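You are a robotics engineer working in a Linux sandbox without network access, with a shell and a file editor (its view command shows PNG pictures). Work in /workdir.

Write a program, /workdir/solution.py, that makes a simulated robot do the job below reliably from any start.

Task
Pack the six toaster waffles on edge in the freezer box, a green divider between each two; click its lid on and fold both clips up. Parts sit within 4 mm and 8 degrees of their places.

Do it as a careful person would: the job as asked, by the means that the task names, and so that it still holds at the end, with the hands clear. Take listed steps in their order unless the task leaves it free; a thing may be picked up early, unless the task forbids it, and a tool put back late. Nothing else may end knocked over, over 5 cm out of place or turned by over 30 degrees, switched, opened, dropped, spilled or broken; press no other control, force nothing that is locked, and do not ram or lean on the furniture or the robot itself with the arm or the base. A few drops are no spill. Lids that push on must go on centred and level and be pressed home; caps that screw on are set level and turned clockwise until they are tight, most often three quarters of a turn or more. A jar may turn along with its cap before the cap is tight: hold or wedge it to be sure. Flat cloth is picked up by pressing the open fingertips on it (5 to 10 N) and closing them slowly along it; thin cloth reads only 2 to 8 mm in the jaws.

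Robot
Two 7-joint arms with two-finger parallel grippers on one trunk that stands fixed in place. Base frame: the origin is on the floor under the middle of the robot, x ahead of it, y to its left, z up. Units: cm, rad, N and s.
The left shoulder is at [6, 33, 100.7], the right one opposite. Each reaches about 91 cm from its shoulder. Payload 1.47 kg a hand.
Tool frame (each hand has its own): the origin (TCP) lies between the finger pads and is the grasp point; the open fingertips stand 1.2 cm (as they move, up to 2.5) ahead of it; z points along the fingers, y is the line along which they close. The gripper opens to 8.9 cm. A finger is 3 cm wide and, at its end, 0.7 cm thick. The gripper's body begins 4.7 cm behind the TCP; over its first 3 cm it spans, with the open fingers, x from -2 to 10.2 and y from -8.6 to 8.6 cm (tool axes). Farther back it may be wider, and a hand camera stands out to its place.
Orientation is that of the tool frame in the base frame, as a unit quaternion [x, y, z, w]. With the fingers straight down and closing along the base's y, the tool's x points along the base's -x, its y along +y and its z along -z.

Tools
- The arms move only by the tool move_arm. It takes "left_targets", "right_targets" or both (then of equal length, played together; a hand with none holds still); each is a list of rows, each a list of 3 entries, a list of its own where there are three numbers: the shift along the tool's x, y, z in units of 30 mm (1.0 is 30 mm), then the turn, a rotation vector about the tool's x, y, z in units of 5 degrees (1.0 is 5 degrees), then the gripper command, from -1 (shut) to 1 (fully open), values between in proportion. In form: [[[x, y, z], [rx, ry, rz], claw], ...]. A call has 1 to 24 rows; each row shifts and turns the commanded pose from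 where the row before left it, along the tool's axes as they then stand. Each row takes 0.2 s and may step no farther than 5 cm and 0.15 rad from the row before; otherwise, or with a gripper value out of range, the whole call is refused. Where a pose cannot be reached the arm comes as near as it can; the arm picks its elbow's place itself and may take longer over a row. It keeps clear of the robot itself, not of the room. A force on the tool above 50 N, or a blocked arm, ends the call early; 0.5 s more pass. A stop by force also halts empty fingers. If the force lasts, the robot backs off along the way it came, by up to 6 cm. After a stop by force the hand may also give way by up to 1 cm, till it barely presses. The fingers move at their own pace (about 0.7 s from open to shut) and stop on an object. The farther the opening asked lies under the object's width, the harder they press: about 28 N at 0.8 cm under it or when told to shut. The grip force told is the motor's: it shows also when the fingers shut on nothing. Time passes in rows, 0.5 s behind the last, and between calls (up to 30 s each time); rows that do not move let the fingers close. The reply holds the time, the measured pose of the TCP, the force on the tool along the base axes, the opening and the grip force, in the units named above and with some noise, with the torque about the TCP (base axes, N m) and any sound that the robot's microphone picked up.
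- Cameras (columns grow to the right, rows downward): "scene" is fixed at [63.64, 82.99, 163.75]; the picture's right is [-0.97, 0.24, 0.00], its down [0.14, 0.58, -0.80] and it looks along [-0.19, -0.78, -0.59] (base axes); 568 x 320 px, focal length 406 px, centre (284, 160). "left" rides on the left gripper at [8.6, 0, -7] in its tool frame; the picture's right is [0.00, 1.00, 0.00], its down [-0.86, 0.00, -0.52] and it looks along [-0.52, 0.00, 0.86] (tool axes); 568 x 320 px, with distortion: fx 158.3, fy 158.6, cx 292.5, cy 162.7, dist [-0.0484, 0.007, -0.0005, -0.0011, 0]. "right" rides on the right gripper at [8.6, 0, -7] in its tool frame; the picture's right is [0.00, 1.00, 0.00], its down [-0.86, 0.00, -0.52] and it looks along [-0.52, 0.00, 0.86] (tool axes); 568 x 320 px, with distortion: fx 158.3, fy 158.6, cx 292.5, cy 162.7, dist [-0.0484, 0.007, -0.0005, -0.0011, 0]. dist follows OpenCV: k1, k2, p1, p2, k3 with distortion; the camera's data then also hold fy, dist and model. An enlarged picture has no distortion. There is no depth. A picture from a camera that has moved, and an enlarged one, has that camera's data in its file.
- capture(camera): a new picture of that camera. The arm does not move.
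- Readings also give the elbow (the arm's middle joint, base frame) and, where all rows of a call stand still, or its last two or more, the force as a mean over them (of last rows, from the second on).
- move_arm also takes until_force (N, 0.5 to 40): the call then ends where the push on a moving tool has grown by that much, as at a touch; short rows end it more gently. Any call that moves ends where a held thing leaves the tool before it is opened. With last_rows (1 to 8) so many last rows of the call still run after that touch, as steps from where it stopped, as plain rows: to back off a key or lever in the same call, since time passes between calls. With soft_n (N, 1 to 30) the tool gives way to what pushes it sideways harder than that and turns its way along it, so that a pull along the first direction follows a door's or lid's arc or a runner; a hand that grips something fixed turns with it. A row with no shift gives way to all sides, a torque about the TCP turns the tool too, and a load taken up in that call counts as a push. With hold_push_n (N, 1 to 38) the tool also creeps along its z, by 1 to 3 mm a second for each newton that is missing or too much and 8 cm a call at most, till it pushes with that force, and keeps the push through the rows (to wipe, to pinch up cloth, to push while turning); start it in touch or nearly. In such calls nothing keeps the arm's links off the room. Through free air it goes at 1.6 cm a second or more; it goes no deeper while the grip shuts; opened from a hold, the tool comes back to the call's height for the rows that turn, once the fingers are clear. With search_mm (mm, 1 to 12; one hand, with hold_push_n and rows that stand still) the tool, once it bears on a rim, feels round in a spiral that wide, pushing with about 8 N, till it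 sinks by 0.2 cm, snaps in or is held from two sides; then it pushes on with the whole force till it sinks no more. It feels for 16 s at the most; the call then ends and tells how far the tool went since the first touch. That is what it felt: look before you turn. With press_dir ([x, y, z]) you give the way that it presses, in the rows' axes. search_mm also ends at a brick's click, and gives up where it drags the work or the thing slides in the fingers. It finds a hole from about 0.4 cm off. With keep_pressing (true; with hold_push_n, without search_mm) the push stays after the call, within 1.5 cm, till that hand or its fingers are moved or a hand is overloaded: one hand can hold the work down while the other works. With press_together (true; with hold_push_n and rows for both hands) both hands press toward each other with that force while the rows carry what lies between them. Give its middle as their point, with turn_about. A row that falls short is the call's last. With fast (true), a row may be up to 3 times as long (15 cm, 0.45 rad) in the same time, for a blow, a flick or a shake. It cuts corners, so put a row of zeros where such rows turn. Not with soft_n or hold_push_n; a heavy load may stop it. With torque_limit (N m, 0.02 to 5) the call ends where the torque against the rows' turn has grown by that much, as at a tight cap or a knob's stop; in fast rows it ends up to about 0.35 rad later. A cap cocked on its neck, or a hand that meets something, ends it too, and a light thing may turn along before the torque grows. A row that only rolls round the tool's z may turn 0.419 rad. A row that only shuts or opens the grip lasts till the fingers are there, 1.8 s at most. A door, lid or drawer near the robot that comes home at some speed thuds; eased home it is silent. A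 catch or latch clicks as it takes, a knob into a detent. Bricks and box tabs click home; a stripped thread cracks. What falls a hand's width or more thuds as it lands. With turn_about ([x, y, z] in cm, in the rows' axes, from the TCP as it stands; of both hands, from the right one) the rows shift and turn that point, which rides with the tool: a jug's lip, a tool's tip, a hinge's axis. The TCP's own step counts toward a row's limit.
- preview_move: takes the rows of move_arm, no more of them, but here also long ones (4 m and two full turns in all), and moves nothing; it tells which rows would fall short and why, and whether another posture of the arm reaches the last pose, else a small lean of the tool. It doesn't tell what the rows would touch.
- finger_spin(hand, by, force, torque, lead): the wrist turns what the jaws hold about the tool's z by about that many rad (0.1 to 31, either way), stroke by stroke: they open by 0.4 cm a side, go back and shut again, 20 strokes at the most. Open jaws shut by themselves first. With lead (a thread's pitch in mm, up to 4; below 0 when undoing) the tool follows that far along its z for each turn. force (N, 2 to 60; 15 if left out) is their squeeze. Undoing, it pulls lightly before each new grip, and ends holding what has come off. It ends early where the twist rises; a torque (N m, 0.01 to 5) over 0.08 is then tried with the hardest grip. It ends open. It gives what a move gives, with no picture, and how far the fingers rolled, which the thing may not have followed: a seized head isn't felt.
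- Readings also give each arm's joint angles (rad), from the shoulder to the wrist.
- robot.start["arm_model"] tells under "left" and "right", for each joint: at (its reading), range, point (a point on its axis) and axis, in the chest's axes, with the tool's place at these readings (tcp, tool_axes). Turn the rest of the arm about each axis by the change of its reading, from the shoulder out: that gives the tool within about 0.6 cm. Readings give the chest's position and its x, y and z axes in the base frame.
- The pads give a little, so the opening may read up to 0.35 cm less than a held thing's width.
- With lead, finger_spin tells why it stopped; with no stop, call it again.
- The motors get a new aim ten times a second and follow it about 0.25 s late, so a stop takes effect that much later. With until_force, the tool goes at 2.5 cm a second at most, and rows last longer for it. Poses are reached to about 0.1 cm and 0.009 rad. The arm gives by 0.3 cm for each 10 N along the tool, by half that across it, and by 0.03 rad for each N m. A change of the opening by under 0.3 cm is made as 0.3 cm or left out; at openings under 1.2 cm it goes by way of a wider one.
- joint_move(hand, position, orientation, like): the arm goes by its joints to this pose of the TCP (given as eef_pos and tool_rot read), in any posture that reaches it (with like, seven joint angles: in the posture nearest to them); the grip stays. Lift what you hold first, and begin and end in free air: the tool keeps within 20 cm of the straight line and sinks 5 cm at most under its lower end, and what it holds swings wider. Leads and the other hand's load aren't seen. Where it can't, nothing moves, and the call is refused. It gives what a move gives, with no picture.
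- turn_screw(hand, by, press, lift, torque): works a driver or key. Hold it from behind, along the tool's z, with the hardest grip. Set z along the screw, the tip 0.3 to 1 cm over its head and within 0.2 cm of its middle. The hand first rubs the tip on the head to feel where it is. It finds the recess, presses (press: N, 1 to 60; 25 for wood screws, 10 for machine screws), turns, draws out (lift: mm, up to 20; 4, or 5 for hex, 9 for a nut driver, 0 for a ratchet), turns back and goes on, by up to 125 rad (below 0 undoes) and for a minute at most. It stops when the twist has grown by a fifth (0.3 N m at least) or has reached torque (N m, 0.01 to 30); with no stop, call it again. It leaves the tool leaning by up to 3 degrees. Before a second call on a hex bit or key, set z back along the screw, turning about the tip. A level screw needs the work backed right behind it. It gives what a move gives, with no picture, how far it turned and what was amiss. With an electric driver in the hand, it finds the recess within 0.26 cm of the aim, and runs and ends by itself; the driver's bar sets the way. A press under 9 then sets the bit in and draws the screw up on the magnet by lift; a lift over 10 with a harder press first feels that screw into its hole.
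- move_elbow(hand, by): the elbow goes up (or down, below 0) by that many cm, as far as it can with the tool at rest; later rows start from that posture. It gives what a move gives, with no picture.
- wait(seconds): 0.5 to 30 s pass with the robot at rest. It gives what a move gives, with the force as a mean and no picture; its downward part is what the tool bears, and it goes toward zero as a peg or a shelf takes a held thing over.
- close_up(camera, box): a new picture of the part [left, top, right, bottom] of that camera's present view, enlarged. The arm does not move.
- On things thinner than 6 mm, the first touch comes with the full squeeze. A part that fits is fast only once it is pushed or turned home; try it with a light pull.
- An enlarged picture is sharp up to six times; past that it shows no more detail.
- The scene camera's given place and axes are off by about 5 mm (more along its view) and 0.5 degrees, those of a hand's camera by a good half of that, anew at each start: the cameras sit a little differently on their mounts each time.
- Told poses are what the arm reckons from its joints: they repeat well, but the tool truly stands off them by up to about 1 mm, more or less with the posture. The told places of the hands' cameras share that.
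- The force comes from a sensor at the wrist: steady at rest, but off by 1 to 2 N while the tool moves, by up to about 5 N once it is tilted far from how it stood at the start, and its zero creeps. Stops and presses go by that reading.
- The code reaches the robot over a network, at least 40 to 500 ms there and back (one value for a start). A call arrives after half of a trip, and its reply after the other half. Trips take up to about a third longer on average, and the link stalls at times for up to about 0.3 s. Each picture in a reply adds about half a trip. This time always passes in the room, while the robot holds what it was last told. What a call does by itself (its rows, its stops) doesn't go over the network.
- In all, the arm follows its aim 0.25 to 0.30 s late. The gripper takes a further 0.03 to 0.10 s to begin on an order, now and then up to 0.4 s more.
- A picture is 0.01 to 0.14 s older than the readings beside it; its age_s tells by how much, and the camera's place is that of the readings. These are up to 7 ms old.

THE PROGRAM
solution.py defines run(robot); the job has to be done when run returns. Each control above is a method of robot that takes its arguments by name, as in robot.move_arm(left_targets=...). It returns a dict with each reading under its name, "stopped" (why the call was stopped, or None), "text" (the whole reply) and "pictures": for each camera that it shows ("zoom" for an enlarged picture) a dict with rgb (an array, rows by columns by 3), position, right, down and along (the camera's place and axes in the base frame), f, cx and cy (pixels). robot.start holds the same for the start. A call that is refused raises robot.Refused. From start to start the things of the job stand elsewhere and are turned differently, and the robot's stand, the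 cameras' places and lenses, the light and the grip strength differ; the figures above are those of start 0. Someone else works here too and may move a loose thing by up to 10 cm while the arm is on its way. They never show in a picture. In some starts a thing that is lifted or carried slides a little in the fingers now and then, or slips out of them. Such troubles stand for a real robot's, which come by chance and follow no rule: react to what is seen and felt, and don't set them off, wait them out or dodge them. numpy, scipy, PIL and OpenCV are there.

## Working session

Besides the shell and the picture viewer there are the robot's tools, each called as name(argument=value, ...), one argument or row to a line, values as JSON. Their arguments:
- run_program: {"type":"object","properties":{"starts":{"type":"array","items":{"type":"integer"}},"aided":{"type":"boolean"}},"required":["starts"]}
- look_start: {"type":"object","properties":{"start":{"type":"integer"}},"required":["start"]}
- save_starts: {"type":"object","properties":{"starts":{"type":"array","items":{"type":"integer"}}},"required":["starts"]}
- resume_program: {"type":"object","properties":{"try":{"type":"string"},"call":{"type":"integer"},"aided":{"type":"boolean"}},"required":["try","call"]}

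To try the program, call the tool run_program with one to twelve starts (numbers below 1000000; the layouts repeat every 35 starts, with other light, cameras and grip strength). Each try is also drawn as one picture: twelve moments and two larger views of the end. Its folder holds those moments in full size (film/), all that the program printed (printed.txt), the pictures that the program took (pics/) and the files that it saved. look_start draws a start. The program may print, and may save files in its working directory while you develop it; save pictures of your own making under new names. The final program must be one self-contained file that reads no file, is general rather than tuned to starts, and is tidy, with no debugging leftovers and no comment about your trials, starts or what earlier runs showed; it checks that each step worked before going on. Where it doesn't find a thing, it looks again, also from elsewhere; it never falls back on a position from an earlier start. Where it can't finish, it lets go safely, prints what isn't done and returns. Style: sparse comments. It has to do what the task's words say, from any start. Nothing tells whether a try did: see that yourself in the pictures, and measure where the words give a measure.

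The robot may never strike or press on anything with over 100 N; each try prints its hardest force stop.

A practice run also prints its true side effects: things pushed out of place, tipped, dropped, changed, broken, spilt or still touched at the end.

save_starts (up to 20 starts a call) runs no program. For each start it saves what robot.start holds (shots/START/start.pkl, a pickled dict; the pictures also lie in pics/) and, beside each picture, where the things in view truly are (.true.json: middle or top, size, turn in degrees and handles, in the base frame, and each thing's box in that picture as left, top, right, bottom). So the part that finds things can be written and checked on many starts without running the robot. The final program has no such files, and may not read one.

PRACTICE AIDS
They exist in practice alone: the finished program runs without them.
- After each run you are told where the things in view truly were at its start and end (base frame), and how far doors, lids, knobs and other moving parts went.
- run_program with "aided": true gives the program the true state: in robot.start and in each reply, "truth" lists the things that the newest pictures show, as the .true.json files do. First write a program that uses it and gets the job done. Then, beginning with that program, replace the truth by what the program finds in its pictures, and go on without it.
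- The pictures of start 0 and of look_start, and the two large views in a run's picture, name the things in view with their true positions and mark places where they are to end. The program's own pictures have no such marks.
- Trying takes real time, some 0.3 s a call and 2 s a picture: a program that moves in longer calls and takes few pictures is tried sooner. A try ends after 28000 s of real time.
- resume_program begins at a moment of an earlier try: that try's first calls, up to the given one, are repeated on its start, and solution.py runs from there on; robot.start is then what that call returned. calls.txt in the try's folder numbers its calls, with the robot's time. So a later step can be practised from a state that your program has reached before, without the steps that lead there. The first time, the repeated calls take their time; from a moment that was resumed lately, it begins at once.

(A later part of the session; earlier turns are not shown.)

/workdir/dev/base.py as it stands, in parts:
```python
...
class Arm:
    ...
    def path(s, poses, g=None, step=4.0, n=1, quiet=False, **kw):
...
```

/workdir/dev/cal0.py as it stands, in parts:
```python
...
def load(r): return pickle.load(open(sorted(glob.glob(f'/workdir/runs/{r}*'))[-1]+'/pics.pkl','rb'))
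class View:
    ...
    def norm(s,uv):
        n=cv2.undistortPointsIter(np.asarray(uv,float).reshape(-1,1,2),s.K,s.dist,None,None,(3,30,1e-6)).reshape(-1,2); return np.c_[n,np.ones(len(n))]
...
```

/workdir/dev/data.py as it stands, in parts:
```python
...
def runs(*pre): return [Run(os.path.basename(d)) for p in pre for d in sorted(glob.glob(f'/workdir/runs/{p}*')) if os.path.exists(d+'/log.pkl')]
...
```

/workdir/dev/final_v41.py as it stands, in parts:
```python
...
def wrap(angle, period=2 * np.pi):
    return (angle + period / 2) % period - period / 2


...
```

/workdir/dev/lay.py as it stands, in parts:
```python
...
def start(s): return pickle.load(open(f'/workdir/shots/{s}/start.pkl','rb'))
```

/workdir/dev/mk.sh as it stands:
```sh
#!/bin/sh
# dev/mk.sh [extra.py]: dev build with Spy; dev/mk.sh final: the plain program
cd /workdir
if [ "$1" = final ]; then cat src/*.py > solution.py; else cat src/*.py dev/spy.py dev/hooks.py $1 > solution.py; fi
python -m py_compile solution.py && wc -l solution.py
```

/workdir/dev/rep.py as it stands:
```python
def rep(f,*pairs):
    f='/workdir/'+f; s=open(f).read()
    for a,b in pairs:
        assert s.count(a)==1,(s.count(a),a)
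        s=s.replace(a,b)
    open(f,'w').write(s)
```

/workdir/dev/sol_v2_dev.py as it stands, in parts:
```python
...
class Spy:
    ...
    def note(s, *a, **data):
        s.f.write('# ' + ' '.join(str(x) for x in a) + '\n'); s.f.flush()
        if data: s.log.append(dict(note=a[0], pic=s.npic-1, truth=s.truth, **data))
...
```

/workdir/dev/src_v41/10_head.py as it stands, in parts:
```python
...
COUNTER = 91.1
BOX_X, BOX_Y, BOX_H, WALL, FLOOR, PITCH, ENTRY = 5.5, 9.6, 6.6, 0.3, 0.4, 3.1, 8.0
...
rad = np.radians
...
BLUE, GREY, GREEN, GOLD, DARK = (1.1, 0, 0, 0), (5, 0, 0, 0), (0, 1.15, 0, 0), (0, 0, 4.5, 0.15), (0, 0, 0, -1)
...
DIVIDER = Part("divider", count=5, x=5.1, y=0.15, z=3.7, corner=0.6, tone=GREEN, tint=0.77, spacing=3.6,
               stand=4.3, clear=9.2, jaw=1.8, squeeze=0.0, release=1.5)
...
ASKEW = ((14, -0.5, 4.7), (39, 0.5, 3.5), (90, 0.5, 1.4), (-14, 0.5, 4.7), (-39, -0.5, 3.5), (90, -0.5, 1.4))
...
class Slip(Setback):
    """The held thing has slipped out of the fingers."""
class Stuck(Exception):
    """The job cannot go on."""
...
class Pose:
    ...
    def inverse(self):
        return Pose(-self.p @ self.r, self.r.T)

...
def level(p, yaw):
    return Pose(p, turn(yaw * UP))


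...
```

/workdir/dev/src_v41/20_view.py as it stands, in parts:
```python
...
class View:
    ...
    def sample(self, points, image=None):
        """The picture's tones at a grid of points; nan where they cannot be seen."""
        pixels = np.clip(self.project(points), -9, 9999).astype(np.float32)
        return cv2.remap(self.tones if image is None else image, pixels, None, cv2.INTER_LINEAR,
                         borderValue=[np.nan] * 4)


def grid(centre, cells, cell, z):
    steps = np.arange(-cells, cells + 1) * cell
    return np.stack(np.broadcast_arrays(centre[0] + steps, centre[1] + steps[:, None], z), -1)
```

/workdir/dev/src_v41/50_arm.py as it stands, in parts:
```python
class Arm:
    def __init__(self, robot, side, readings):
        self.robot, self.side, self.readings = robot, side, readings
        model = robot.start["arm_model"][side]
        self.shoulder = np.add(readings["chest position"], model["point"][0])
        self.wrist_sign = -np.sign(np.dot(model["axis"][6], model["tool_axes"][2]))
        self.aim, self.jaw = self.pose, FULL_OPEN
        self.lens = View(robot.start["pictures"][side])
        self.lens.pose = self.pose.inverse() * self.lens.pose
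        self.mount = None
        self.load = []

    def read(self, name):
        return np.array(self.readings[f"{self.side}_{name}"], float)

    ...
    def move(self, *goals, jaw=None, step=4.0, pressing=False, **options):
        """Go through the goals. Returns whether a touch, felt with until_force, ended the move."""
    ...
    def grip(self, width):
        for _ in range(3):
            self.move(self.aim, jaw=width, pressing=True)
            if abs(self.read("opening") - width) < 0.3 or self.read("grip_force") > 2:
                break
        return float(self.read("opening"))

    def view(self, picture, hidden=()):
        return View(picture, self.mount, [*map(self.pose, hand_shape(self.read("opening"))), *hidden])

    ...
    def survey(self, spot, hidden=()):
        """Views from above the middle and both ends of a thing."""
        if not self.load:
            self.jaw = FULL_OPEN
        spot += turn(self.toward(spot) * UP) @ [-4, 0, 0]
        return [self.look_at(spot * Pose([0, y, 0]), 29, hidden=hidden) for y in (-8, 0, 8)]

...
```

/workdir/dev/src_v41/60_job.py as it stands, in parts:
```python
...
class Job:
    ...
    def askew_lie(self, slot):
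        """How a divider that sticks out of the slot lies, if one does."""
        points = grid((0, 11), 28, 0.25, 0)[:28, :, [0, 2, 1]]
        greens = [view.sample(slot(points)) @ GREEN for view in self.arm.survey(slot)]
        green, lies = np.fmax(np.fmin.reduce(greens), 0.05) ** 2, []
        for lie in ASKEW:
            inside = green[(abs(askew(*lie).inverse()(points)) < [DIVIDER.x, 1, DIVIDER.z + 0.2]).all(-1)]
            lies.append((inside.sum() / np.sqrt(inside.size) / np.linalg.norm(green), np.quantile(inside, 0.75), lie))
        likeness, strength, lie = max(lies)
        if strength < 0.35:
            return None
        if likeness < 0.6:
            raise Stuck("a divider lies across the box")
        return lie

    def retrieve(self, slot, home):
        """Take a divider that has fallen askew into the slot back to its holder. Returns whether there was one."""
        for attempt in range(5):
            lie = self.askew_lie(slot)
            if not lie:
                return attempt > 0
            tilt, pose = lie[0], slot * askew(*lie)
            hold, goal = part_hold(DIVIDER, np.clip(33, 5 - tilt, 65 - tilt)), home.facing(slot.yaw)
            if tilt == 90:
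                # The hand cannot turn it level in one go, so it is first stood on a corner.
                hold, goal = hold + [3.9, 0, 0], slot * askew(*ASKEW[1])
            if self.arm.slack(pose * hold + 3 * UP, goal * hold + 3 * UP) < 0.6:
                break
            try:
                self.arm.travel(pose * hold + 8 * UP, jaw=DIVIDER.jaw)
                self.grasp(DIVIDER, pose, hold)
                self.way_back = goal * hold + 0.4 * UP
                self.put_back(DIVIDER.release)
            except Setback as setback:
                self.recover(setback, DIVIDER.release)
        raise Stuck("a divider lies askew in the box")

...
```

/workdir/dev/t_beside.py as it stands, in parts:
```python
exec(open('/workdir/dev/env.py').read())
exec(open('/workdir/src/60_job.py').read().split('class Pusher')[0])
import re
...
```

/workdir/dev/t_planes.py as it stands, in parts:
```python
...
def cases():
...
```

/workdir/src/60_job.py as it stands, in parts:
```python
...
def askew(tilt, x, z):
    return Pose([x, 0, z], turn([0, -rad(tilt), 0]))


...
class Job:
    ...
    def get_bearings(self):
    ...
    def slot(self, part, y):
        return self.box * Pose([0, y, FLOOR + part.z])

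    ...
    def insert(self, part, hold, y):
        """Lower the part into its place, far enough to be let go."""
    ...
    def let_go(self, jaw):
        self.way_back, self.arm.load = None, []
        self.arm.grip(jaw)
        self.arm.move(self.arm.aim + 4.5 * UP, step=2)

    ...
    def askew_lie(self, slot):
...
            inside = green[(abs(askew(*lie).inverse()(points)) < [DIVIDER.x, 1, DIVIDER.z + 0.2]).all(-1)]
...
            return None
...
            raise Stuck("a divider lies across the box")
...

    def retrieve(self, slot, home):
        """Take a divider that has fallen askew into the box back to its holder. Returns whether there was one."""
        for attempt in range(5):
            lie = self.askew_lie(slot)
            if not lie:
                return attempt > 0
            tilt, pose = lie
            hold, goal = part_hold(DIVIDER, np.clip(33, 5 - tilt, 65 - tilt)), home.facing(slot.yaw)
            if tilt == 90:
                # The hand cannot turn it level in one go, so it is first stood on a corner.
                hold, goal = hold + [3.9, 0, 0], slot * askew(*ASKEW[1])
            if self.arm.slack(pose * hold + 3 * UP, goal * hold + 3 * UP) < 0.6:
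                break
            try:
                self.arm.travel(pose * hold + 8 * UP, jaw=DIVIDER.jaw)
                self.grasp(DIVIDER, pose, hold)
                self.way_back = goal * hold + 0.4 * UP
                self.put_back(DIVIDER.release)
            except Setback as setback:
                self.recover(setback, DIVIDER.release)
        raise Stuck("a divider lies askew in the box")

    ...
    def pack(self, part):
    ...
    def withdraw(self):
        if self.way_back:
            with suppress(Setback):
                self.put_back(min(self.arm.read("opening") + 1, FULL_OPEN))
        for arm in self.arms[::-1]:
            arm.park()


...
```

```bash
cd /workdir && cat dev/rep.py && [ -d dev/src_v41 ] || cp -r src dev/src_v41; grep -l askew_lie src/*.py && python - <<'E'
import sys; sys.path.insert(0,'dev')
from rep import rep
rep('src/60_job.py',
('''        """How a divider that sticks out of the slot lies, if one does."""
        points = grid((0, 11), 28, 0.25, 0)[:28, :, [0, 2, 1]]
        greens = [view.sample(slot(points)) @ GREEN for view in self.arm.survey(slot)]
        green, lies = np.fmax(np.fmin.reduce(greens), 0.05) ** 2, []
        for lie in ASKEW:
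            inside = green[(abs(askew(*lie).inverse()(points)) < [DIVIDER.x, 1, DIVIDER.z + 0.2]).all(-1)]
            lies.append((inside.sum() / np.sqrt(inside.size) / np.linalg.norm(green), np.quantile(inside, 0.75), lie))
        likeness, strength, lie = max(lies)
        if strength < 0.35:
            return None
        if likeness < 0.6:
            raise Stuck("a divider lies across the box")
        return lie
''','''        """The tilt and pose of a divider that sticks out of the box in or beside the slot, if one does."""
        views, points, lies = self.arm.survey(slot), grid((0, 11), 28, 0.25, 0)[:28, :, [0, 2, 1]], []
        for aside, lie in itertools.product(np.linspace(-1.6, 1.6, 17), ASKEW):
            plane = slot * Pose([0, aside, 0])
            green = np.fmax(np.fmin.reduce([view.sample(plane(points)) @ GREEN for view in views]), 0.05) ** 2
            inside = green[(abs(askew(*lie).inverse()(points)) < [DIVIDER.x, 1, DIVIDER.z + 0.2]).all(-1)]
            if np.quantile(inside, 0.75) > 0.38:
                lies.append((inside.sum() / np.sqrt(inside.size), np.linalg.norm(green), lie[0], plane * askew(*lie)))
        if not lies:
            return None
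        explained, seen, tilt, pose = max(lies, key=lambda lie: lie[0])
        if explained < 0.6 * seen:
            raise Stuck("a divider lies across the box")
        return tilt, pose
'''),
('''            tilt, pose = lie[0], slot * askew(*lie)
''','''            tilt, pose = lie
'''),
('that has fallen askew into the slot back','that has fallen askew into the box back'))
E
cat > dev/x_res.py <<'E'

def experiment(robot):
    import pickle
    print(sorted(robot.start), sorted(robot.start.get('pictures', {})))
    first = pickle.load(open('/workdir/shots/3044/start.pkl', 'rb'))
    robot.start.update({k: v for k, v in robot.wait(seconds=0.5).items() if k != 'pictures'})
    robot.start.setdefault('arm_model', first['arm_model'])
    robot.start['pictures'] = {c: robot.capture(camera=c)['pictures'][c] for c in ('left', 'right', 'scene')}
    job = Job(robot); job.arms.reverse(); job.arm = arm = job.arms[0]
    arm.mount = Pose(MOUNT[0], np.array(MOUNT[1]))
    job.box, job.lid = level([62.2, -34.4, COUNTER], rad(-27)), level([76.7, -53.2, COUNTER], rad(22))
    job.let_go(1.5)
    try:
        print(job.retrieve(job.slot(DIVIDER, 6.2), level([43.3, -31.9, 95.4], rad(-36))))
        job.pack(DIVIDER); print('Done')
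    except (Stuck, Setback) as e: print('Stopped', e)
    job.withdraw()
E
python - <<'E'
__name__='x'
exec(open('/workdir/dev/t_planes.py').read())
v=next(cases())[1][0]; m=v.told.inverse()*v.pose
s=open('/workdir/dev/x_res.py').read()
am=pickle.load(open(sorted(glob.glob('/workdir/shots/*/start.pkl'))[0],'rb'))['arm_model']
s=s.replace("pickle.load(open('/workdir/shots/3044/start.pkl', 'rb'))","{'arm_model': %r}"%(am,))
open('/workdir/dev/x_res.py','w').write(s+'\nMOUNT=%r\n'%((m.p.tolist(),m.r.tolist()),))
E
cat dev/spy.py; dev/mk.sh dev/x_res.py
```

```text
def rep(f,*pairs):
    f='/workdir/'+f; s=open(f).read()
    for a,b in pairs:
        assert s.count(a)==1,(s.count(a),a)
        s=s.replace(a,b)
    open(f,'w').write(s)
src/60_job.py


import pickle, time
np.set_printoptions(precision=2, suppress=True, linewidth=200)
class Spy:
    """Logs every call to log.txt and log.pkl."""
    def __init__(s, robot):
        s.r = robot; s.start = robot.start; s.Refused = robot.Refused; s.log = []; s.n = 0; s.npic = 0
        s.truth = robot.start.get('truth'); s.f = open('log.txt', 'w'); s.last = robot.start
    def note(s, *a, **data):
        s.f.write('# ' + ' '.join(str(x) for x in a) + '\n'); s.f.flush()
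        if data: s.log.append(dict(note=a[0], pic=s.npic-1, truth=s.truth, **data))
    def close(s):
        pickle.dump(s.log, open('log.pkl', 'wb')); s.f.close()
    def __getattr__(s, name):
        def call(**kw):
            rep = getattr(s.r, name)(**kw); s.n += 1
            if rep.get('pictures'):
                s.truth = rep.get('truth'); s.npic += 1
                s.f.write(f"{s.n} {name} {kw} pic {s.npic-1}\n")
            elif 'time_s' in rep:
                s.last = rep
                for h in ('left', 'right'):
                    if h+'_targets' in kw or kw.get('hand') == h:
                        s.f.write(f"{s.n} t{rep['time_s']} {name[:5]} {h[0]} n{len(kw.get(h+'_targets',[]))} p{rep[h+'_eef_pos']} F{rep[h+'_force']} o{rep[h+'_opening']}/{rep[h+'_grip_force']} q{np.round(rep[h+'_joint angles'],1).tolist()} {rep.get('heard') or ''} {'STOP '+rep['stopped'][8:110] if rep['stopped'] else ''}\n")
            else: s.f.write(f"{s.n} {name} {rep['text'][:300]}\n")
            s.log.append(dict(call=name, n=s.n, pic=s.npic-1 if rep.get('pictures') else None, kw={k: v for k, v in kw.items() if 'targets' not in k}, rep={k: v for k, v in rep.items() if k not in ('pictures', 'text')}))
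            return rep
        return call
1184 solution.py
```

resume_program(
  try="030_start3044",
  call=37,
  aided=true,
)

```text
start 3044: the program ran to its end; ended at 243 s after 115 calls; force stops 0; side effects: none; picture: runs/031_start3044/film.png
truly, at the start (base frame, cm): freezer box middle [62.2, -34.4, 94.3], turned -27.0 degrees; divider middle [43.3, -31.9, 95.3], turned -36.0 degrees; divider middle [45.4, -29.0, 95.3], turned -36.0 degrees; divider middle [47.5, -26.0, 95.3], turned -36.0 degrees; divider middle [49.6, -23.1, 95.3], turned -36.0 degrees; divider middle [51.7, -20.2, 95.3], turned -36.0 degrees; toaster waffle middle [30.4, -19.7, 96.7], turned -46.0 degrees; toaster waffle middle [33.0, -17.1, 96.7], turned -46.0 degrees; toaster waffle middle [35.7, -14.5, 96.7], turned -46.0 degrees; toaster waffle middle [38.3, -12.0, 96.7], turned -46.0 degrees; toaster waffle middle [41.0, -9.4, 96.7], turned -46.0 degrees; toaster waffle middle [43.6, -6.8, 96.7], turned -46.0 degrees; freezer box lid middle [76.7, -53.2, 94.5], turned 22.0 degrees; toast rack middle [37.0, -13.3, 93.2], turned -46.0 degrees; batter bowl middle [56.4, 2.3, 95.5], turned -135.0 degrees; left box clip middle [55.2, -30.8, 95.9], turned to 90.0 degrees (shut 0.0, open 90.0)
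truly, at the end (base frame, cm): freezer box middle [62.1, -34.3, 94.3], turned -27.0 degrees; divider middle [65.0, -28.8, 95.1], turned -27.0 degrees; divider middle [63.5, -31.5, 95.1], turned -27.0 degrees; divider middle [62.1, -34.3, 95.1], turned -27.0 degrees; divider middle [60.7, -37.0, 95.1], turned -27.0 degrees; divider middle [59.3, -39.8, 95.1], turned -27.0 degrees; toaster waffle middle [30.4, -19.7, 96.7], turned -46.0 degrees; toaster waffle middle [33.0, -17.1, 96.7], turned -46.0 degrees; toaster waffle middle [35.7, -14.5, 96.7], turned -46.0 degrees; toaster waffle middle [38.3, -12.0, 96.7], turned -46.0 degrees; toaster waffle middle [41.0, -9.4, 96.7], turned -46.0 degrees; toaster waffle middle [43.6, -6.8, 96.7], turned -46.0 degrees; freezer box lid middle [76.7, -53.2, 94.5], turned 22.0 degrees; left box clip middle [55.1, -30.7, 95.9], turned to 90.0 degrees (shut 0.0, open 90.0); divider holder middle [47.4, -26.1, 92.4], turned -36.0 degrees; toast rack middle [37.0, -13.3, 93.2], turned -46.0 degrees
truly, parts that move: left box clip turns from 0 (shut) to 90 (open) degrees: 90 at the start, 90 to 90 on the way, 90 at the end; right box clip turns from 0 (shut) to 90 (open) degrees: 90 at the start, 90 to 90 on the way, 90 at the end
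['arm_model', 'chest axes', 'chest position', 'left_eef_pos', 'left_elbow', 'left_force', 'left_grip_force', 'left_joint angles', 'left_opening', 'left_tool_rot', 'left_torque', 'pictures', "right joints allow a turn about the tool's z of", 'right_eef_pos', 'right_elbow', 'right_force', 'right_grip_force', 'right_joint angles', 'right_opening', 'right_tool_rot', 'right_torque', 'stopped', 'stopped in row 8 (right hand)', 'text', 'time_s', 'truth'] []
True
Done
```

```bash
cd /workdir && cat > dev/x_drops2.py <<'E'

def experiment(robot):
    rng = np.random.default_rng(int(abs(robot.start['left_eef_pos'][0]) * 100))
    done = []
    lead_in = Job.lead_in
    def lead_in2(self, hold, slot):
        y = round(self.box.inverse()(slot.p)[1] / PITCH)
        if y in done: return lead_in(self, hold, slot)
        done.append(y)
        d = np.array([rng.uniform(-1.5, .5), rng.uniform(-1.4, 1.4), 0])
        self.arm.move(self.arm.aim + slot.r @ d)
        self.arm.grip(0.8); robot.note('DROP', d)
        raise Slip(f'DROP {d}')
    Job.lead_in = lead_in2
    job = Job(robot)
    try:
        job.get_bearings(); job.pack(DIVIDER); print('Done')
    except (Stuck, Setback) as e: print('Stopped', e)
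    job.withdraw()
E
dev/mk.sh dev/x_drops2.py
```

```text
1184 solution.py
```

run_program(
  starts=[2034,2030,2015,2016,2008,2001,2003,2010],
  aided=true,
)

```text
start 2034: the program ran to its end; ended at 531 s after 320 calls; force stops 0; side effects: none; picture: runs/032_start2034/film.png
truly, at the start (base frame, cm): freezer box middle [57.7, -21.5, 94.3], turned -47.0 degrees; divider middle [41.4, -19.8, 95.3], turned -32.0 degrees; divider middle [43.3, -16.7, 95.3], turned -32.0 degrees; divider middle [45.2, -13.6, 95.3], turned -32.0 degrees; divider middle [47.1, -10.6, 95.3], turned -32.0 degrees; divider middle [49.0, -7.5, 95.3], turned -32.0 degrees; toaster waffle middle [29.0, -10.0, 96.7], turned -45.0 degrees; toaster waffle middle [31.6, -7.3, 96.7], turned -45.0 degrees; toaster waffle middle [34.2, -4.7, 96.7], turned -45.0 degrees; toaster waffle middle [36.9, -2.1, 96.7], turned -45.0 degrees; toaster waffle middle [39.5, 0.5, 96.7], turned -45.0 degrees; toaster waffle middle [42.1, 3.1, 96.7], turned -45.0 degrees; freezer box lid middle [68.3, -36.2, 94.5], turned -59.0 degrees; toast rack middle [35.5, -3.4, 93.2], turned -45.0 degrees; batter bowl middle [52.8, 13.0, 95.5], turned -135.0 degrees; divider holder middle [45.2, -13.6, 92.4], turned -32.0 degrees
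truly, at the end (base frame, cm): freezer box middle [57.9, -20.8, 94.3], turned -48.0 degrees; divider middle [62.5, -16.7, 95.1], turned 132.0 degrees; divider middle [60.1, -18.8, 95.1], turned -48.0 degrees; divider middle [57.9, -20.9, 95.1], turned -48.0 degrees; divider middle [55.6, -23.0, 95.1], turned -47.0 degrees; divider middle [53.3, -25.1, 95.1], turned -47.0 degrees; toaster waffle middle [29.0, -10.0, 96.7], turned -45.0 degrees; toaster waffle middle [31.6, -7.3, 96.7], turned -45.0 degrees; toaster waffle middle [34.2, -4.7, 96.7], turned -45.0 degrees; toaster waffle middle [36.9, -2.1, 96.7], turned -45.0 degrees; toaster waffle middle [39.5, 0.5, 96.7], turned -45.0 degrees; toaster waffle middle [42.1, 3.1, 96.7], turned -45.0 degrees; freezer box lid middle [68.3, -36.2, 94.5], turned -59.0 degrees; right box clip middle [63.2, -26.6, 95.9], turned to 90.0 degrees (shut 0.0, open 90.0); left box clip middle [52.6, -15.0, 95.9], turned to 90.0 degrees (shut 0.0, open 90.0); divider holder middle [45.6, -12.9, 92.4], turned -31.0 degrees
truly, parts that move: left box clip turns from 0 (shut) to 90 (open) degrees: 90 at the start, 90 to 90 on the way, 90 at the end; right box clip turns from 0 (shut) to 90 (open) degrees: 90 at the start, 90 to 90 on the way, 90 at the end
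Trying again: DROP [-0.42 -0.18  0.  ]
Trying again: DROP [ 0.23 -0.28  0.  ]
Trying again: DROP [-1.08 -1.04  0.  ]
Trying again: DROP [ 0.04 -0.93  0.  ]
Trying again: DROP [-0.69  0.82  0.  ]
Done

start 2030: the program ran to its end; ended at 487 s after 322 calls; force stops 0; side effects: none; picture: runs/032_start2030/film.png
truly, at the start (base frame, cm): freezer box middle [60.1, -22.3, 94.3], turned -38.0 degrees; divider middle [46.8, -12.5, 95.3], turned -39.0 degrees; divider middle [49.0, -9.7, 95.3], turned -39.0 degrees; divider middle [51.3, -6.8, 95.3], turned -39.0 degrees; divider middle [53.5, -4.0, 95.3], turned -39.0 degrees; divider middle [55.7, -1.2, 95.3], turned -39.0 degrees; toaster waffle middle [32.7, -5.3, 96.7], turned -49.0 degrees; toaster waffle middle [35.5, -2.9, 96.7], turned -49.0 degrees; toaster waffle middle [38.3, -0.4, 96.7], turned -49.0 degrees; toaster waffle middle [41.1, 2.0, 96.7], turned -49.0 degrees; toaster waffle middle [43.9, 4.4, 96.7], turned -49.0 degrees; toaster waffle middle [46.7, 6.8, 96.7], turned -49.0 degrees; freezer box lid middle [78.6, -36.2, 94.5], turned -116.0 degrees; left box clip middle [53.9, -17.6, 95.9], turned to 90.0 degrees (shut 0.0, open 90.0); toast rack middle [39.7, 0.8, 93.2], turned -49.0 degrees; divider holder middle [51.3, -6.8, 92.4], turned -39.0 degrees
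truly, at the end (base frame, cm): freezer box middle [60.8, -21.4, 94.3], turned -38.0 degrees; divider middle [64.6, -16.5, 95.1], turned 142.0 degrees; divider middle [62.7, -19.0, 95.1], turned -38.0 degrees; divider middle [60.9, -21.5, 95.1], turned -38.0 degrees; divider middle [58.9, -24.0, 95.1], turned -38.0 degrees; divider middle [57.0, -26.4, 95.1], turned -38.0 degrees; toaster waffle middle [32.7, -5.3, 96.7], turned -49.0 degrees; toaster waffle middle [35.5, -2.9, 96.7], turned -49.0 degrees; toaster waffle middle [38.3, -0.4, 96.7], turned -49.0 degrees; toaster waffle middle [41.1, 2.0, 96.7], turned -49.0 degrees; toaster waffle middle [43.9, 4.4, 96.7], turned -49.0 degrees; toaster waffle middle [46.7, 6.8, 96.7], turned -49.0 degrees; freezer box lid middle [78.6, -36.2, 94.5], turned -116.0 degrees; left box clip middle [54.6, -16.6, 95.9], turned to 90.0 degrees (shut 0.0, open 90.0); batter bowl middle [56.4, 16.5, 95.5], turned -135.0 degrees
truly, parts that move: left box clip turns from 0 (shut) to 90 (open) degrees: 90 at the start, 90 to 90 on the way, 90 at the end; right box clip turns from 0 (shut) to 90 (open) degrees: 90 at the start, 90 to 90 on the way, 90 at the end
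Trying again: DROP [-0.97 -0.92  0.  ]
Trying again: DROP [0.08 0.4  0.  ]
Trying again: DROP [ 0.23 -0.02  0.  ]
Trying again: DROP [ 0.14 -0.07  0.  ]
Trying again: DROP [-0.46  0.03  0.  ]
Trying again: the fingers missed a divider
Trying again: the fingers missed a divider
Trying again: the fingers missed a divider
Trying again: the fingers missed a divider
Trying again: the fingers missed a divider
Stopped a divider lies askew in the box

start 2015: the program ran to its end; ended at 207 s after 142 calls; force stops 0; side effects: none; picture: runs/032_start2015/film.png
truly, at the start (base frame, cm): freezer box middle [65.4, -31.2, 94.3], turned -50.0 degrees; divider middle [47.3, -26.8, 95.3], turned -54.0 degrees; divider middle [50.2, -24.7, 95.3], turned -54.0 degrees; divider middle [53.1, -22.6, 95.3], turned -54.0 degrees; divider middle [56.0, -20.4, 95.3], turned -54.0 degrees; divider middle [58.9, -18.3, 95.3], turned -54.0 degrees; toaster waffle middle [36.3, -18.1, 96.7], turned -46.0 degrees; toaster waffle middle [39.0, -15.6, 96.7], turned -46.0 degrees; toaster waffle middle [41.7, -13.0, 96.7], turned -46.0 degrees; toaster waffle middle [44.3, -10.5, 96.7], turned -46.0 degrees; toaster waffle middle [47.0, -7.9, 96.7], turned -46.0 degrees; toaster waffle middle [49.7, -5.3, 96.7], turned -46.0 degrees; freezer box lid middle [78.0, -45.1, 94.5], turned 149.0 degrees; toast rack middle [43.0, -11.7, 93.2], turned -46.0 degrees; batter bowl middle [59.9, 5.9, 95.5], turned -135.0 degrees; divider holder middle [53.1, -22.6, 92.4], turned -54.0 degrees
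truly, at the end (base frame, cm): freezer box middle [65.4, -31.2, 94.3], turned -50.0 degrees; divider middle [72.4, -26.3, 96.4], turned -144.0 degrees; divider middle [70.1, -27.3, 95.1], turned -50.0 degrees; divider middle [53.2, -22.4, 95.3], turned -54.0 degrees; divider middle [56.1, -20.3, 95.3], turned -54.0 degrees; divider middle [59.0, -18.2, 95.3], turned -54.0 degrees; toaster waffle middle [36.3, -18.1, 96.7], turned -46.0 degrees; toaster waffle middle [39.0, -15.6, 96.7], turned -46.0 degrees; toaster waffle middle [41.7, -13.0, 96.7], turned -46.0 degrees; toaster waffle middle [44.3, -10.5, 96.7], turned -46.0 degrees; toaster waffle middle [47.0, -7.9, 96.7], turned -46.0 degrees; toaster waffle middle [49.7, -5.3, 96.7], turned -46.0 degrees; freezer box lid middle [78.0, -45.1, 94.5], turned 149.0 degrees; divider holder middle [53.3, -22.5, 92.4], turned -54.0 degrees; left box clip middle [60.4, -25.2, 95.9], turned to 90.0 degrees (shut 0.0, open 90.0); toast rack middle [43.0, -11.7, 93.2], turned -46.0 degrees
truly, parts that move: left box clip turns from 0 (shut) to 90 (open) degrees: 90 at the start, 90 to 90 on the way, 90 at the end; right box clip turns from 0 (shut) to 90 (open) degrees: 90 at the start, 90 to 90 on the way, 90 at the end
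Trying again: DROP [-1.23  1.13  0.  ]
Trying again: DROP [0.17 0.92 0.  ]
Stopped only 3 of the 4 dividers still to be packed stand ready

start 2016: the program ran to its end; ended at 159 s after 100 calls; force stops 0; side effects: none; picture: runs/032_start2016/film.png
truly, at the start (base frame, cm): freezer box middle [58.2, -27.3, 94.3], turned -44.0 degrees; divider middle [40.2, -17.8, 95.3], turned -48.0 degrees; divider middle [42.9, -15.4, 95.3], turned -48.0 degrees; divider middle [45.6, -13.0, 95.3], turned -48.0 degrees; divider middle [48.3, -10.6, 95.3], turned -48.0 degrees; divider middle [50.9, -8.2, 95.3], turned -48.0 degrees; toaster waffle middle [29.4, -11.2, 96.7], turned -45.0 degrees; toaster waffle middle [32.0, -8.6, 96.7], turned -45.0 degrees; toaster waffle middle [34.6, -6.0, 96.7], turned -45.0 degrees; toaster waffle middle [37.3, -3.4, 96.7], turned -45.0 degrees; toaster waffle middle [39.9, -0.8, 96.7], turned -45.0 degrees; toaster waffle middle [42.5, 1.8, 96.7], turned -45.0 degrees; freezer box lid middle [76.9, -42.1, 94.5], turned 55.0 degrees; toast rack middle [36.0, -4.7, 93.2], turned -45.0 degrees; batter bowl middle [52.8, 13.0, 95.5], turned -135.0 degrees; divider holder middle [45.6, -13.0, 92.4], turned -48.0 degrees
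truly, at the end (base frame, cm): freezer box middle [58.2, -27.3, 94.3], turned -44.0 degrees; divider middle [61.8, -22.3, 97.7], turned -83.0 degrees; divider middle [43.0, -15.3, 95.3], turned -48.0 degrees; divider middle [45.7, -12.9, 95.3], turned -48.0 degrees; divider middle [48.4, -10.6, 95.3], turned -48.0 degrees; divider middle [51.1, -8.2, 95.3], turned -48.0 degrees; toaster waffle middle [29.4, -11.2, 96.7], turned -45.0 degrees; toaster waffle middle [32.0, -8.6, 96.7], turned -45.0 degrees; toaster waffle middle [34.6, -6.0, 96.7], turned -45.0 degrees; toaster waffle middle [37.3, -3.4, 96.7], turned -45.0 degrees; toaster waffle middle [39.9, -0.8, 96.7], turned -45.0 degrees; toaster waffle middle [42.5, 1.8, 96.7], turned -45.0 degrees; freezer box lid middle [76.9, -42.1, 94.5], turned 55.0 degrees; left box clip middle [52.6, -21.9, 95.9], turned to 90.0 degrees (shut 0.0, open 90.0); right box clip middle [63.9, -32.7, 95.9], turned to 90.0 degrees (shut 0.0, open 90.0); divider holder middle [45.7, -12.9, 92.4], turned -48.0 degrees
truly, parts that move: left box clip turns from 0 (shut) to 90 (open) degrees: 90 at the start, 90 to 90 on the way, 90 at the end; right box clip turns from 0 (shut) to 90 (open) degrees: 90 at the start, 90 to 90 on the way, 90 at the end
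Trying again: DROP [-0.94 -0.39  0.  ]
Trying again: the fingers missed a divider
Trying again: the fingers missed a divider
Trying again: the fingers missed a divider
Trying again: the fingers missed a divider
Trying again: the fingers missed a divider
Stopped a divider lies askew in the box

start 2008: the program ran to its end; ended at 257 s after 162 calls; force stops 0; side effects: none; picture: runs/032_start2008/film.png
truly, at the start (base frame, cm): freezer box middle [64.8, -24.1, 94.3], turned -28.0 degrees; divider middle [48.2, -17.4, 95.3], turned -46.0 degrees; divider middle [50.8, -14.9, 95.3], turned -46.0 degrees; divider middle [53.4, -12.4, 95.3], turned -46.0 degrees; divider middle [56.0, -9.9, 95.3], turned -46.0 degrees; divider middle [58.6, -7.4, 95.3], turned -46.0 degrees; toaster waffle middle [37.7, -10.2, 96.7], turned -43.0 degrees; toaster waffle middle [40.3, -7.5, 96.7], turned -43.0 degrees; toaster waffle middle [42.8, -4.8, 96.7], turned -43.0 degrees; toaster waffle middle [45.3, -2.1, 96.7], turned -43.0 degrees; toaster waffle middle [47.9, 0.6, 96.7], turned -43.0 degrees; toaster waffle middle [50.4, 3.3, 96.7], turned -43.0 degrees; freezer box lid middle [85.7, -40.2, 94.5], turned 36.0 degrees; toast rack middle [44.1, -3.5, 93.2], turned -43.0 degrees; left box clip middle [57.9, -20.4, 95.9], turned to 90.0 degrees (shut 0.0, open 90.0); divider holder middle [53.4, -12.4, 92.4], turned -46.0 degrees
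truly, at the end (base frame, cm): freezer box middle [64.5, -24.0, 94.3], turned -33.0 degrees; divider middle [67.9, -18.8, 95.1], turned 146.0 degrees; divider middle [52.3, -16.4, 96.7], turned 43.0 degrees; divider middle [53.4, -12.4, 95.3], turned -47.0 degrees; divider middle [56.0, -10.0, 95.3], turned -47.0 degrees; divider middle [58.6, -7.5, 95.3], turned -47.0 degrees; toaster waffle middle [37.7, -10.2, 96.7], turned -43.0 degrees; toaster waffle middle [40.3, -7.5, 96.7], turned -43.0 degrees; toaster waffle middle [42.8, -4.8, 96.7], turned -43.0 degrees; toaster waffle middle [45.3, -2.1, 96.7], turned -43.0 degrees; toaster waffle middle [47.9, 0.6, 96.7], turned -43.0 degrees; toaster waffle middle [50.4, 3.3, 96.7], turned -43.0 degrees; freezer box lid middle [85.7, -40.2, 94.5], turned 36.0 degrees; left box clip middle [57.9, -19.7, 95.9], turned to 90.0 degrees (shut 0.0, open 90.0)
truly, parts that move: left box clip turns from 0 (shut) to 90 (open) degrees: 90 at the start, 90 to 90 on the way, 90 at the end; right box clip turns from 0 (shut) to 90 (open) degrees: 90 at the start, 90 to 90 on the way, 90 at the end
Trying again: DROP [-0.41  0.27  0.  ]
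Trying again: DROP [-0.56  0.71  0.  ]
Stopped only 3 of the 4 dividers still to be packed stand ready

start 2001: the program ran to its end; ended at 138 s after 100 calls; force stops 0; side effects: none; picture: runs/032_start2001/film.png
truly, at the start (base frame, cm): freezer box middle [65.0, -34.0, 94.3], turned -31.0 degrees; divider middle [51.6, -23.8, 95.3], turned -44.0 degrees; divider middle [54.1, -21.1, 95.3], turned -44.0 degrees; divider middle [56.6, -18.5, 95.3], turned -44.0 degrees; divider middle [59.1, -15.9, 95.3], turned -44.0 degrees; divider middle [61.5, -13.3, 95.3], turned -44.0 degrees; toaster waffle middle [34.5, -14.6, 96.7], turned -55.0 degrees; toaster waffle middle [37.5, -12.5, 96.7], turned -55.0 degrees; toaster waffle middle [40.5, -10.4, 96.7], turned -55.0 degrees; toaster waffle middle [43.6, -8.3, 96.7], turned -55.0 degrees; toaster waffle middle [46.6, -6.2, 96.7], turned -55.0 degrees; toaster waffle middle [49.6, -4.0, 96.7], turned -55.0 degrees; freezer box lid middle [81.4, -49.4, 94.5], turned -22.0 degrees; toast rack middle [42.1, -9.3, 93.2], turned -55.0 degrees; left box clip middle [58.2, -30.0, 95.9], turned to 90.0 degrees (shut 0.0, open 90.0); batter bowl middle [59.9, 5.9, 95.5], turned -135.0 degrees
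truly, at the end (base frame, cm): freezer box middle [65.0, -34.0, 94.3], turned -31.0 degrees; divider middle [68.1, -28.8, 95.5], turned -137.0 degrees; divider middle [54.1, -21.1, 95.3], turned -44.0 degrees; divider middle [56.6, -18.5, 95.3], turned -44.0 degrees; divider middle [59.1, -15.9, 95.3], turned -44.0 degrees; divider middle [61.6, -13.3, 95.3], turned -44.0 degrees; toaster waffle middle [34.5, -14.6, 96.7], turned -55.0 degrees; toaster waffle middle [37.5, -12.5, 96.7], turned -55.0 degrees; toaster waffle middle [40.5, -10.4, 96.7], turned -55.0 degrees; toaster waffle middle [43.6, -8.3, 96.7], turned -55.0 degrees; toaster waffle middle [46.6, -6.2, 96.7], turned -55.0 degrees; toaster waffle middle [49.6, -4.0, 96.7], turned -55.0 degrees; freezer box lid middle [81.4, -49.4, 94.5], turned -22.0 degrees; left box clip middle [58.3, -29.9, 95.9], turned to 90.0 degrees (shut 0.0, open 90.0)
truly, parts that move: left box clip turns from 0 (shut) to 90 (open) degrees: 90 at the start, 90 to 90 on the way, 90 at the end; right box clip turns from 0 (shut) to 90 (open) degrees: 90 at the start, 90 to 90 on the way, 90 at the end
Trying again: DROP [-1.43 -0.58  0.  ]
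Trying again: the fingers missed a divider
Trying again: the fingers missed a divider
Trying again: the fingers missed a divider
Trying again: the fingers missed a divider
Trying again: the fingers missed a divider
Stopped a divider lies askew in the box

start 2003: the program ran to its end; ended at 177 s after 100 calls; force stops 0; side effects: none; picture: runs/032_start2003/film.png
truly, at the start (base frame, cm): freezer box middle [68.2, -23.7, 94.3], turned -130.0 degrees; divider middle [45.5, -16.4, 95.3], turned -61.0 degrees; divider middle [48.6, -14.6, 95.3], turned -61.0 degrees; divider middle [51.8, -12.9, 95.3], turned -61.0 degrees; divider middle [54.9, -11.2, 95.3], turned -61.0 degrees; divider middle [58.1, -9.4, 95.3], turned -61.0 degrees; toaster waffle middle [34.6, -7.3, 96.7], turned -43.0 degrees; toaster waffle middle [37.1, -4.6, 96.7], turned -43.0 degrees; toaster waffle middle [39.6, -1.9, 96.7], turned -43.0 degrees; toaster waffle middle [42.2, 0.8, 96.7], turned -43.0 degrees; toaster waffle middle [44.7, 3.5, 96.7], turned -43.0 degrees; toaster waffle middle [47.2, 6.2, 96.7], turned -43.0 degrees; freezer box lid middle [83.2, -42.0, 94.5], turned -47.0 degrees; toast rack middle [40.9, -0.6, 93.2], turned -43.0 degrees; divider holder middle [51.8, -12.9, 92.4], turned -61.0 degrees; batter bowl middle [59.9, 13.0, 95.5], turned -135.0 degrees
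truly, at the end (base frame, cm): freezer box middle [68.2, -23.7, 94.3], turned -130.0 degrees; divider middle [72.4, -26.7, 95.2], turned -5.0 degrees; divider middle [48.6, -14.6, 95.3], turned -61.0 degrees; divider middle [51.8, -12.9, 95.3], turned -61.0 degrees; divider middle [54.9, -11.2, 95.3], turned -61.0 degrees; divider middle [58.1, -9.4, 95.3], turned -61.0 degrees; toaster waffle middle [34.6, -7.3, 96.7], turned -43.0 degrees; toaster waffle middle [37.1, -4.6, 96.7], turned -43.0 degrees; toaster waffle middle [39.6, -1.9, 96.7], turned -43.0 degrees; toaster waffle middle [42.2, 0.8, 96.7], turned -43.0 degrees; toaster waffle middle [44.7, 3.5, 96.7], turned -43.0 degrees; toaster waffle middle [47.2, 6.2, 96.7], turned -43.0 degrees; freezer box lid middle [83.2, -42.0, 94.5], turned -47.0 degrees; right box clip middle [63.2, -29.8, 95.9], turned to 90.0 degrees (shut 0.0, open 90.0)
truly, parts that move: right box clip turns from 0 (shut) to 90 (open) degrees: 90 at the start, 90 to 90 on the way, 90 at the end; left box clip turns from 0 (shut) to 90 (open) degrees: 90 at the start, 90 to 90 on the way, 90 at the end
Trying again: DROP [-1.06  1.25  0.  ]
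Trying again: the fingers missed a divider
Trying again: the fingers missed a divider
Trying again: the fingers missed a divider
Trying again: the fingers missed a divider
Trying again: the fingers missed a divider
Stopped a divider lies askew in the box

start 2010: the program ran to its end; ended at 291 s after 184 calls; force stops 0; side effects: none; picture: runs/032_start2010/film.png
truly, at the start (base frame, cm): freezer box middle [63.7, -24.8, 94.3], turned -40.0 degrees; divider middle [40.9, -16.8, 95.3], turned -41.0 degrees; divider middle [43.2, -14.0, 95.3], turned -41.0 degrees; divider middle [45.6, -11.3, 95.3], turned -41.0 degrees; divider middle [47.9, -8.6, 95.3], turned -41.0 degrees; divider middle [50.3, -5.9, 95.3], turned -41.0 degrees; toaster waffle middle [33.4, -7.1, 96.7], turned -34.0 degrees; toaster waffle middle [35.5, -4.1, 96.7], turned -34.0 degrees; toaster waffle middle [37.6, -1.0, 96.7], turned -34.0 degrees; toaster waffle middle [39.6, 2.1, 96.7], turned -34.0 degrees; toaster waffle middle [41.7, 5.1, 96.7], turned -34.0 degrees; toaster waffle middle [43.8, 8.2, 96.7], turned -34.0 degrees; freezer box lid middle [76.9, -37.7, 94.5], turned 154.0 degrees; toast rack middle [38.6, 0.5, 93.2], turned -34.0 degrees; divider holder middle [45.6, -11.3, 92.4], turned -41.0 degrees; batter bowl middle [56.4, 16.5, 95.5], turned -135.0 degrees
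truly, at the end (base frame, cm): freezer box middle [64.3, -25.3, 94.3], turned -40.0 degrees; divider middle [68.3, -20.6, 95.1], turned -40.0 degrees; divider middle [64.0, -25.1, 98.7], turned -40.0 degrees; divider middle [56.3, -13.4, 91.2], turned 50.0 degrees; divider middle [61.7, -26.4, 96.4], turned -138.0 degrees; divider middle [50.7, -5.7, 95.3], turned -42.0 degrees; toaster waffle middle [33.4, -7.1, 96.8], turned -34.0 degrees; toaster waffle middle [35.5, -4.1, 96.7], turned -36.0 degrees; toaster waffle middle [37.6, -1.0, 96.7], turned -34.0 degrees; toaster waffle middle [39.6, 2.1, 96.7], turned -34.0 degrees; toaster waffle middle [41.7, 5.1, 96.7], turned -34.0 degrees; toaster waffle middle [43.8, 8.2, 96.7], turned -34.0 degrees; freezer box lid middle [76.9, -37.7, 94.5], turned 154.0 degrees; left box clip middle [58.3, -20.3, 95.9], turned to 90.0 degrees (shut 0.0, open 90.0); batter bowl middle [56.4, 16.5, 95.5], turned -135.0 degrees
truly, parts that move: left box clip turns from 0 (shut) to 90 (open) degrees: 90 at the start, 90 to 90 on the way, 90 at the end; right box clip turns from 0 (shut) to 90 (open) degrees: 90 at the start, 90 to 90 on the way, 90 at the end
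Trying again: DROP [-0.19 -0.94  0.  ]
Trying again: DROP [-0.01 -0.85  0.  ]
Trying again: DROP [-0.49  1.3   0.  ]
Trying again: DROP [0.49 1.35 0.  ]
Stopped a divider lies across the box
```

```bash
cd /workdir && cat > dev/t_lies.py <<'E'
exec(open('/workdir/dev/env.py').read())
import re
P=lambda s:(lambda w:level([float(x) for x in w[:3]],rad(float(w[3][1:]))))(s.split())
for r in runs(*sys.argv[1:]):
    L=open(r.dir+'/log.txt').read().split('\n'); print(r.name); last=None
    for i,l in enumerate(L):
        if l.startswith('# DROP'): print(' ',l)
        if l.startswith(('# grasp','# put_back')) and 'RAISED' in l and 'missed' not in l: print('     ',l.split()[1],l[-40:])
        if not l.startswith('# askew_lie'): continue
        Q=re.findall(r'<(.*?)>',l); slot=P(Q[0])
        K=[int(m.split()[-1]) for m in L[:i] if ' pic ' in m][-3:]
        e=[e for e in r.log if e.get('note') and e['pic']==K[1]][0]
        D=[(slot.inverse()(np.add(t['centre'],[0,0,.1])),t) for t in e['truth'] if t['name']=='divider']
        p,t=min(D,key=lambda d:np.hypot(d[0][0],d[0][1]))
        s=f"true {p.round(1)} t{t.get('tilt')} y{np.degrees(wrap(rad(t['yaw'])-slot.yaw,np.pi)):.0f}  seen "+(l.split('-> (')[1].split()[0]+' '+str(slot.inverse()(P(Q[1]).p).round(1)) if len(Q)>1 else l[-30:].split('>')[-1])
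        if s[:30]!=last: print('    pic',K[0],s)
        last=s[:30]
E
python dev/t_lies.py 032
```

```text
032_start2001
  # DROP [-1.43 -0.58  0.  ]
    pic 16 true [-0.1 -0.2  0.4] t87 y74  seen 39 [0.5 0.8 3.5]
032_start2003
  # DROP [-1.06  1.25  0.  ]
    pic 16 true [0.3 1.  0.1] t90 y-55  seen 39 [0.5 0.2 3.5]
032_start2008
  # DROP [-0.41  0.27  0.  ]
    pic 13 true [0.6 0.4 1.4] t90 y86  seen 90 [ 0.5 -0.   1.4]
    pic 16 true [0.6 0.2 3.5] t140 y1  seen 39 [ 0.5 -0.   3.5]
    pic 19 true [-13.4   5.6   0.2] t0 y-18  seen  None
  # DROP [-0.56  0.71  0.  ]
    pic 30 true [-0.1  0.6  2.3] t68 y5  seen -39 [-0.5  0.4  3.5]
    pic 33 true [ 0.2  3.3 -0. ] t180 y-6  seen  None
032_start2010
  # DROP [-0.19 -0.94  0.  ]
    pic 16 true [ 0.5 -0.8  3.5] t39 y0  seen 39 [ 0.5 -0.8  3.5]
    pic 19 true [-22.5  -0.4   0.2] t0 y-1  seen  None
  # DROP [-0.01 -0.85  0.  ]
    pic 30 true [ 0.1 -0.9 -0. ] t0 y-0  seen  None
  # DROP [-0.49  1.3   0.  ]
    pic 36 true [1.3 1.5 1.4] t90 y72  seen 39 [0.5 1.6 3.5]
    pic 39 true [ 0.1  6.2 -0. ] t0 y-0  seen  None
  # DROP [0.49 1.35 0.  ]
    pic 53 true [-1.3  0.6  1.3] t90 y82  seen  divider lies across the box')
032_start2015
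  # DROP [-1.23  1.13  0.  ]
    pic 16 true [0.8 2.4 1.3] t90 y86  seen  None
  # DROP [0.17 0.92 0.  ]
    pic 31 true [-0.6  0.9  4.7] t15 y0  seen 14 [-0.5  1.   4.7]
    pic 34 true [-0.  3. -0.] t0 y0  seen  None
032_start2016
  # DROP [-0.94 -0.39  0.  ]
    pic 16 true [-0.9 -0.3  2.6] t90 y-40  seen -39 [-0.5  0.2  3.5]
032_start2030
  # DROP [-0.97 -0.92  0.  ]
    pic 16 true [ 1.2 -0.7  1.4] t90 y88  seen 90 [ 0.5 -0.4  1.4]
    pic 19 true [0.5 0.1 3.5] t143 y1  seen 39 [0.5 0.2 3.5]
    pic 22 true [-16.3   0.8   0.2] t0 y-1  seen  None
  # DROP [0.08 0.4  0.  ]
    pic 33 true [-0.4  1.7  3.5] t39 y2  seen -39 [-0.5  1.6  3.5]
    pic 36 true [ 0.1  3.1 -0. ] t180 y-0  seen  None
  # DROP [ 0.23 -0.02  0.  ]
    pic 47 true [-0.3 -0.   4.8] t12 y-0  seen 14 [-0.5  0.   4.7]
    pic 50 true [ 0.1  3.1 -0. ] t0 y-0  seen  None
  # DROP [ 0.14 -0.07  0.  ]
    pic 61 true [-0.4 -0.1  4.8] t10 y-1  seen 14 [-0.5 -0.   4.7]
    pic 64 true [ 0.2  3.1 -0. ] t0 y-1  seen  None
  # DROP [-0.46  0.03  0.  ]
    pic 75 true [-0.  0. -0.] t0 y-1  seen 90 [-0.5  0.4  1.4]
    pic 78 true [-0.1  0.3 -0. ] t0 y-1  seen 90 [-0.5  0.4  1.4]
    pic 84 true [-0.1  0.5 -0. ] t0 y-1  seen 90 [-0.5  0.8  1.4]
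    pic 87 true [-0.1  0.8 -0. ] t0 y-2  seen 90 [-0.5  1.   1.4]
032_start2034
  # DROP [-0.42 -0.18  0.  ]
    pic 16 true [ 1.4 -0.3  1.4] t90 y-88  seen 90 [ 0.5 -0.2  1.4]
    pic 19 true [0.5 0.  3.5] t141 y0  seen 39 [0.5 0.2 3.5]
    pic 22 true [-16.2  -3.1   0.2] t0 y15  seen  None
  # DROP [ 0.23 -0.28  0.  ]
    pic 33 true [-0.6  0.   4.7] t12 y-0  seen 14 [-0.5  0.2  4.7]
    pic 36 true [ 0.   3.3 -0. ] t180 y-1  seen  None
  # DROP [-1.08 -1.04  0.  ]
    pic 47 true [-0.6 -0.9  3.5] t38 y-1  seen -39 [-0.5 -0.8  3.5]
    pic 50 true [-0.1  3.  -0. ] t0 y0  seen  None
  # DROP [ 0.04 -0.93  0.  ]
    pic 61 true [-0.5 -0.8  4.8] t10 y0  seen 14 [-0.5 -0.8  4.7]
    pic 64 true [ 0.   3.1 -0. ] t0 y0  seen  None
  # DROP [-0.69  0.82  0.  ]
    pic 76 true [0.1 0.8 3.9] t28 y-1  seen -39 [-0.5  1.   3.5]
    pic 79 true [-0.  3. -0.] t0 y0  seen  None
```

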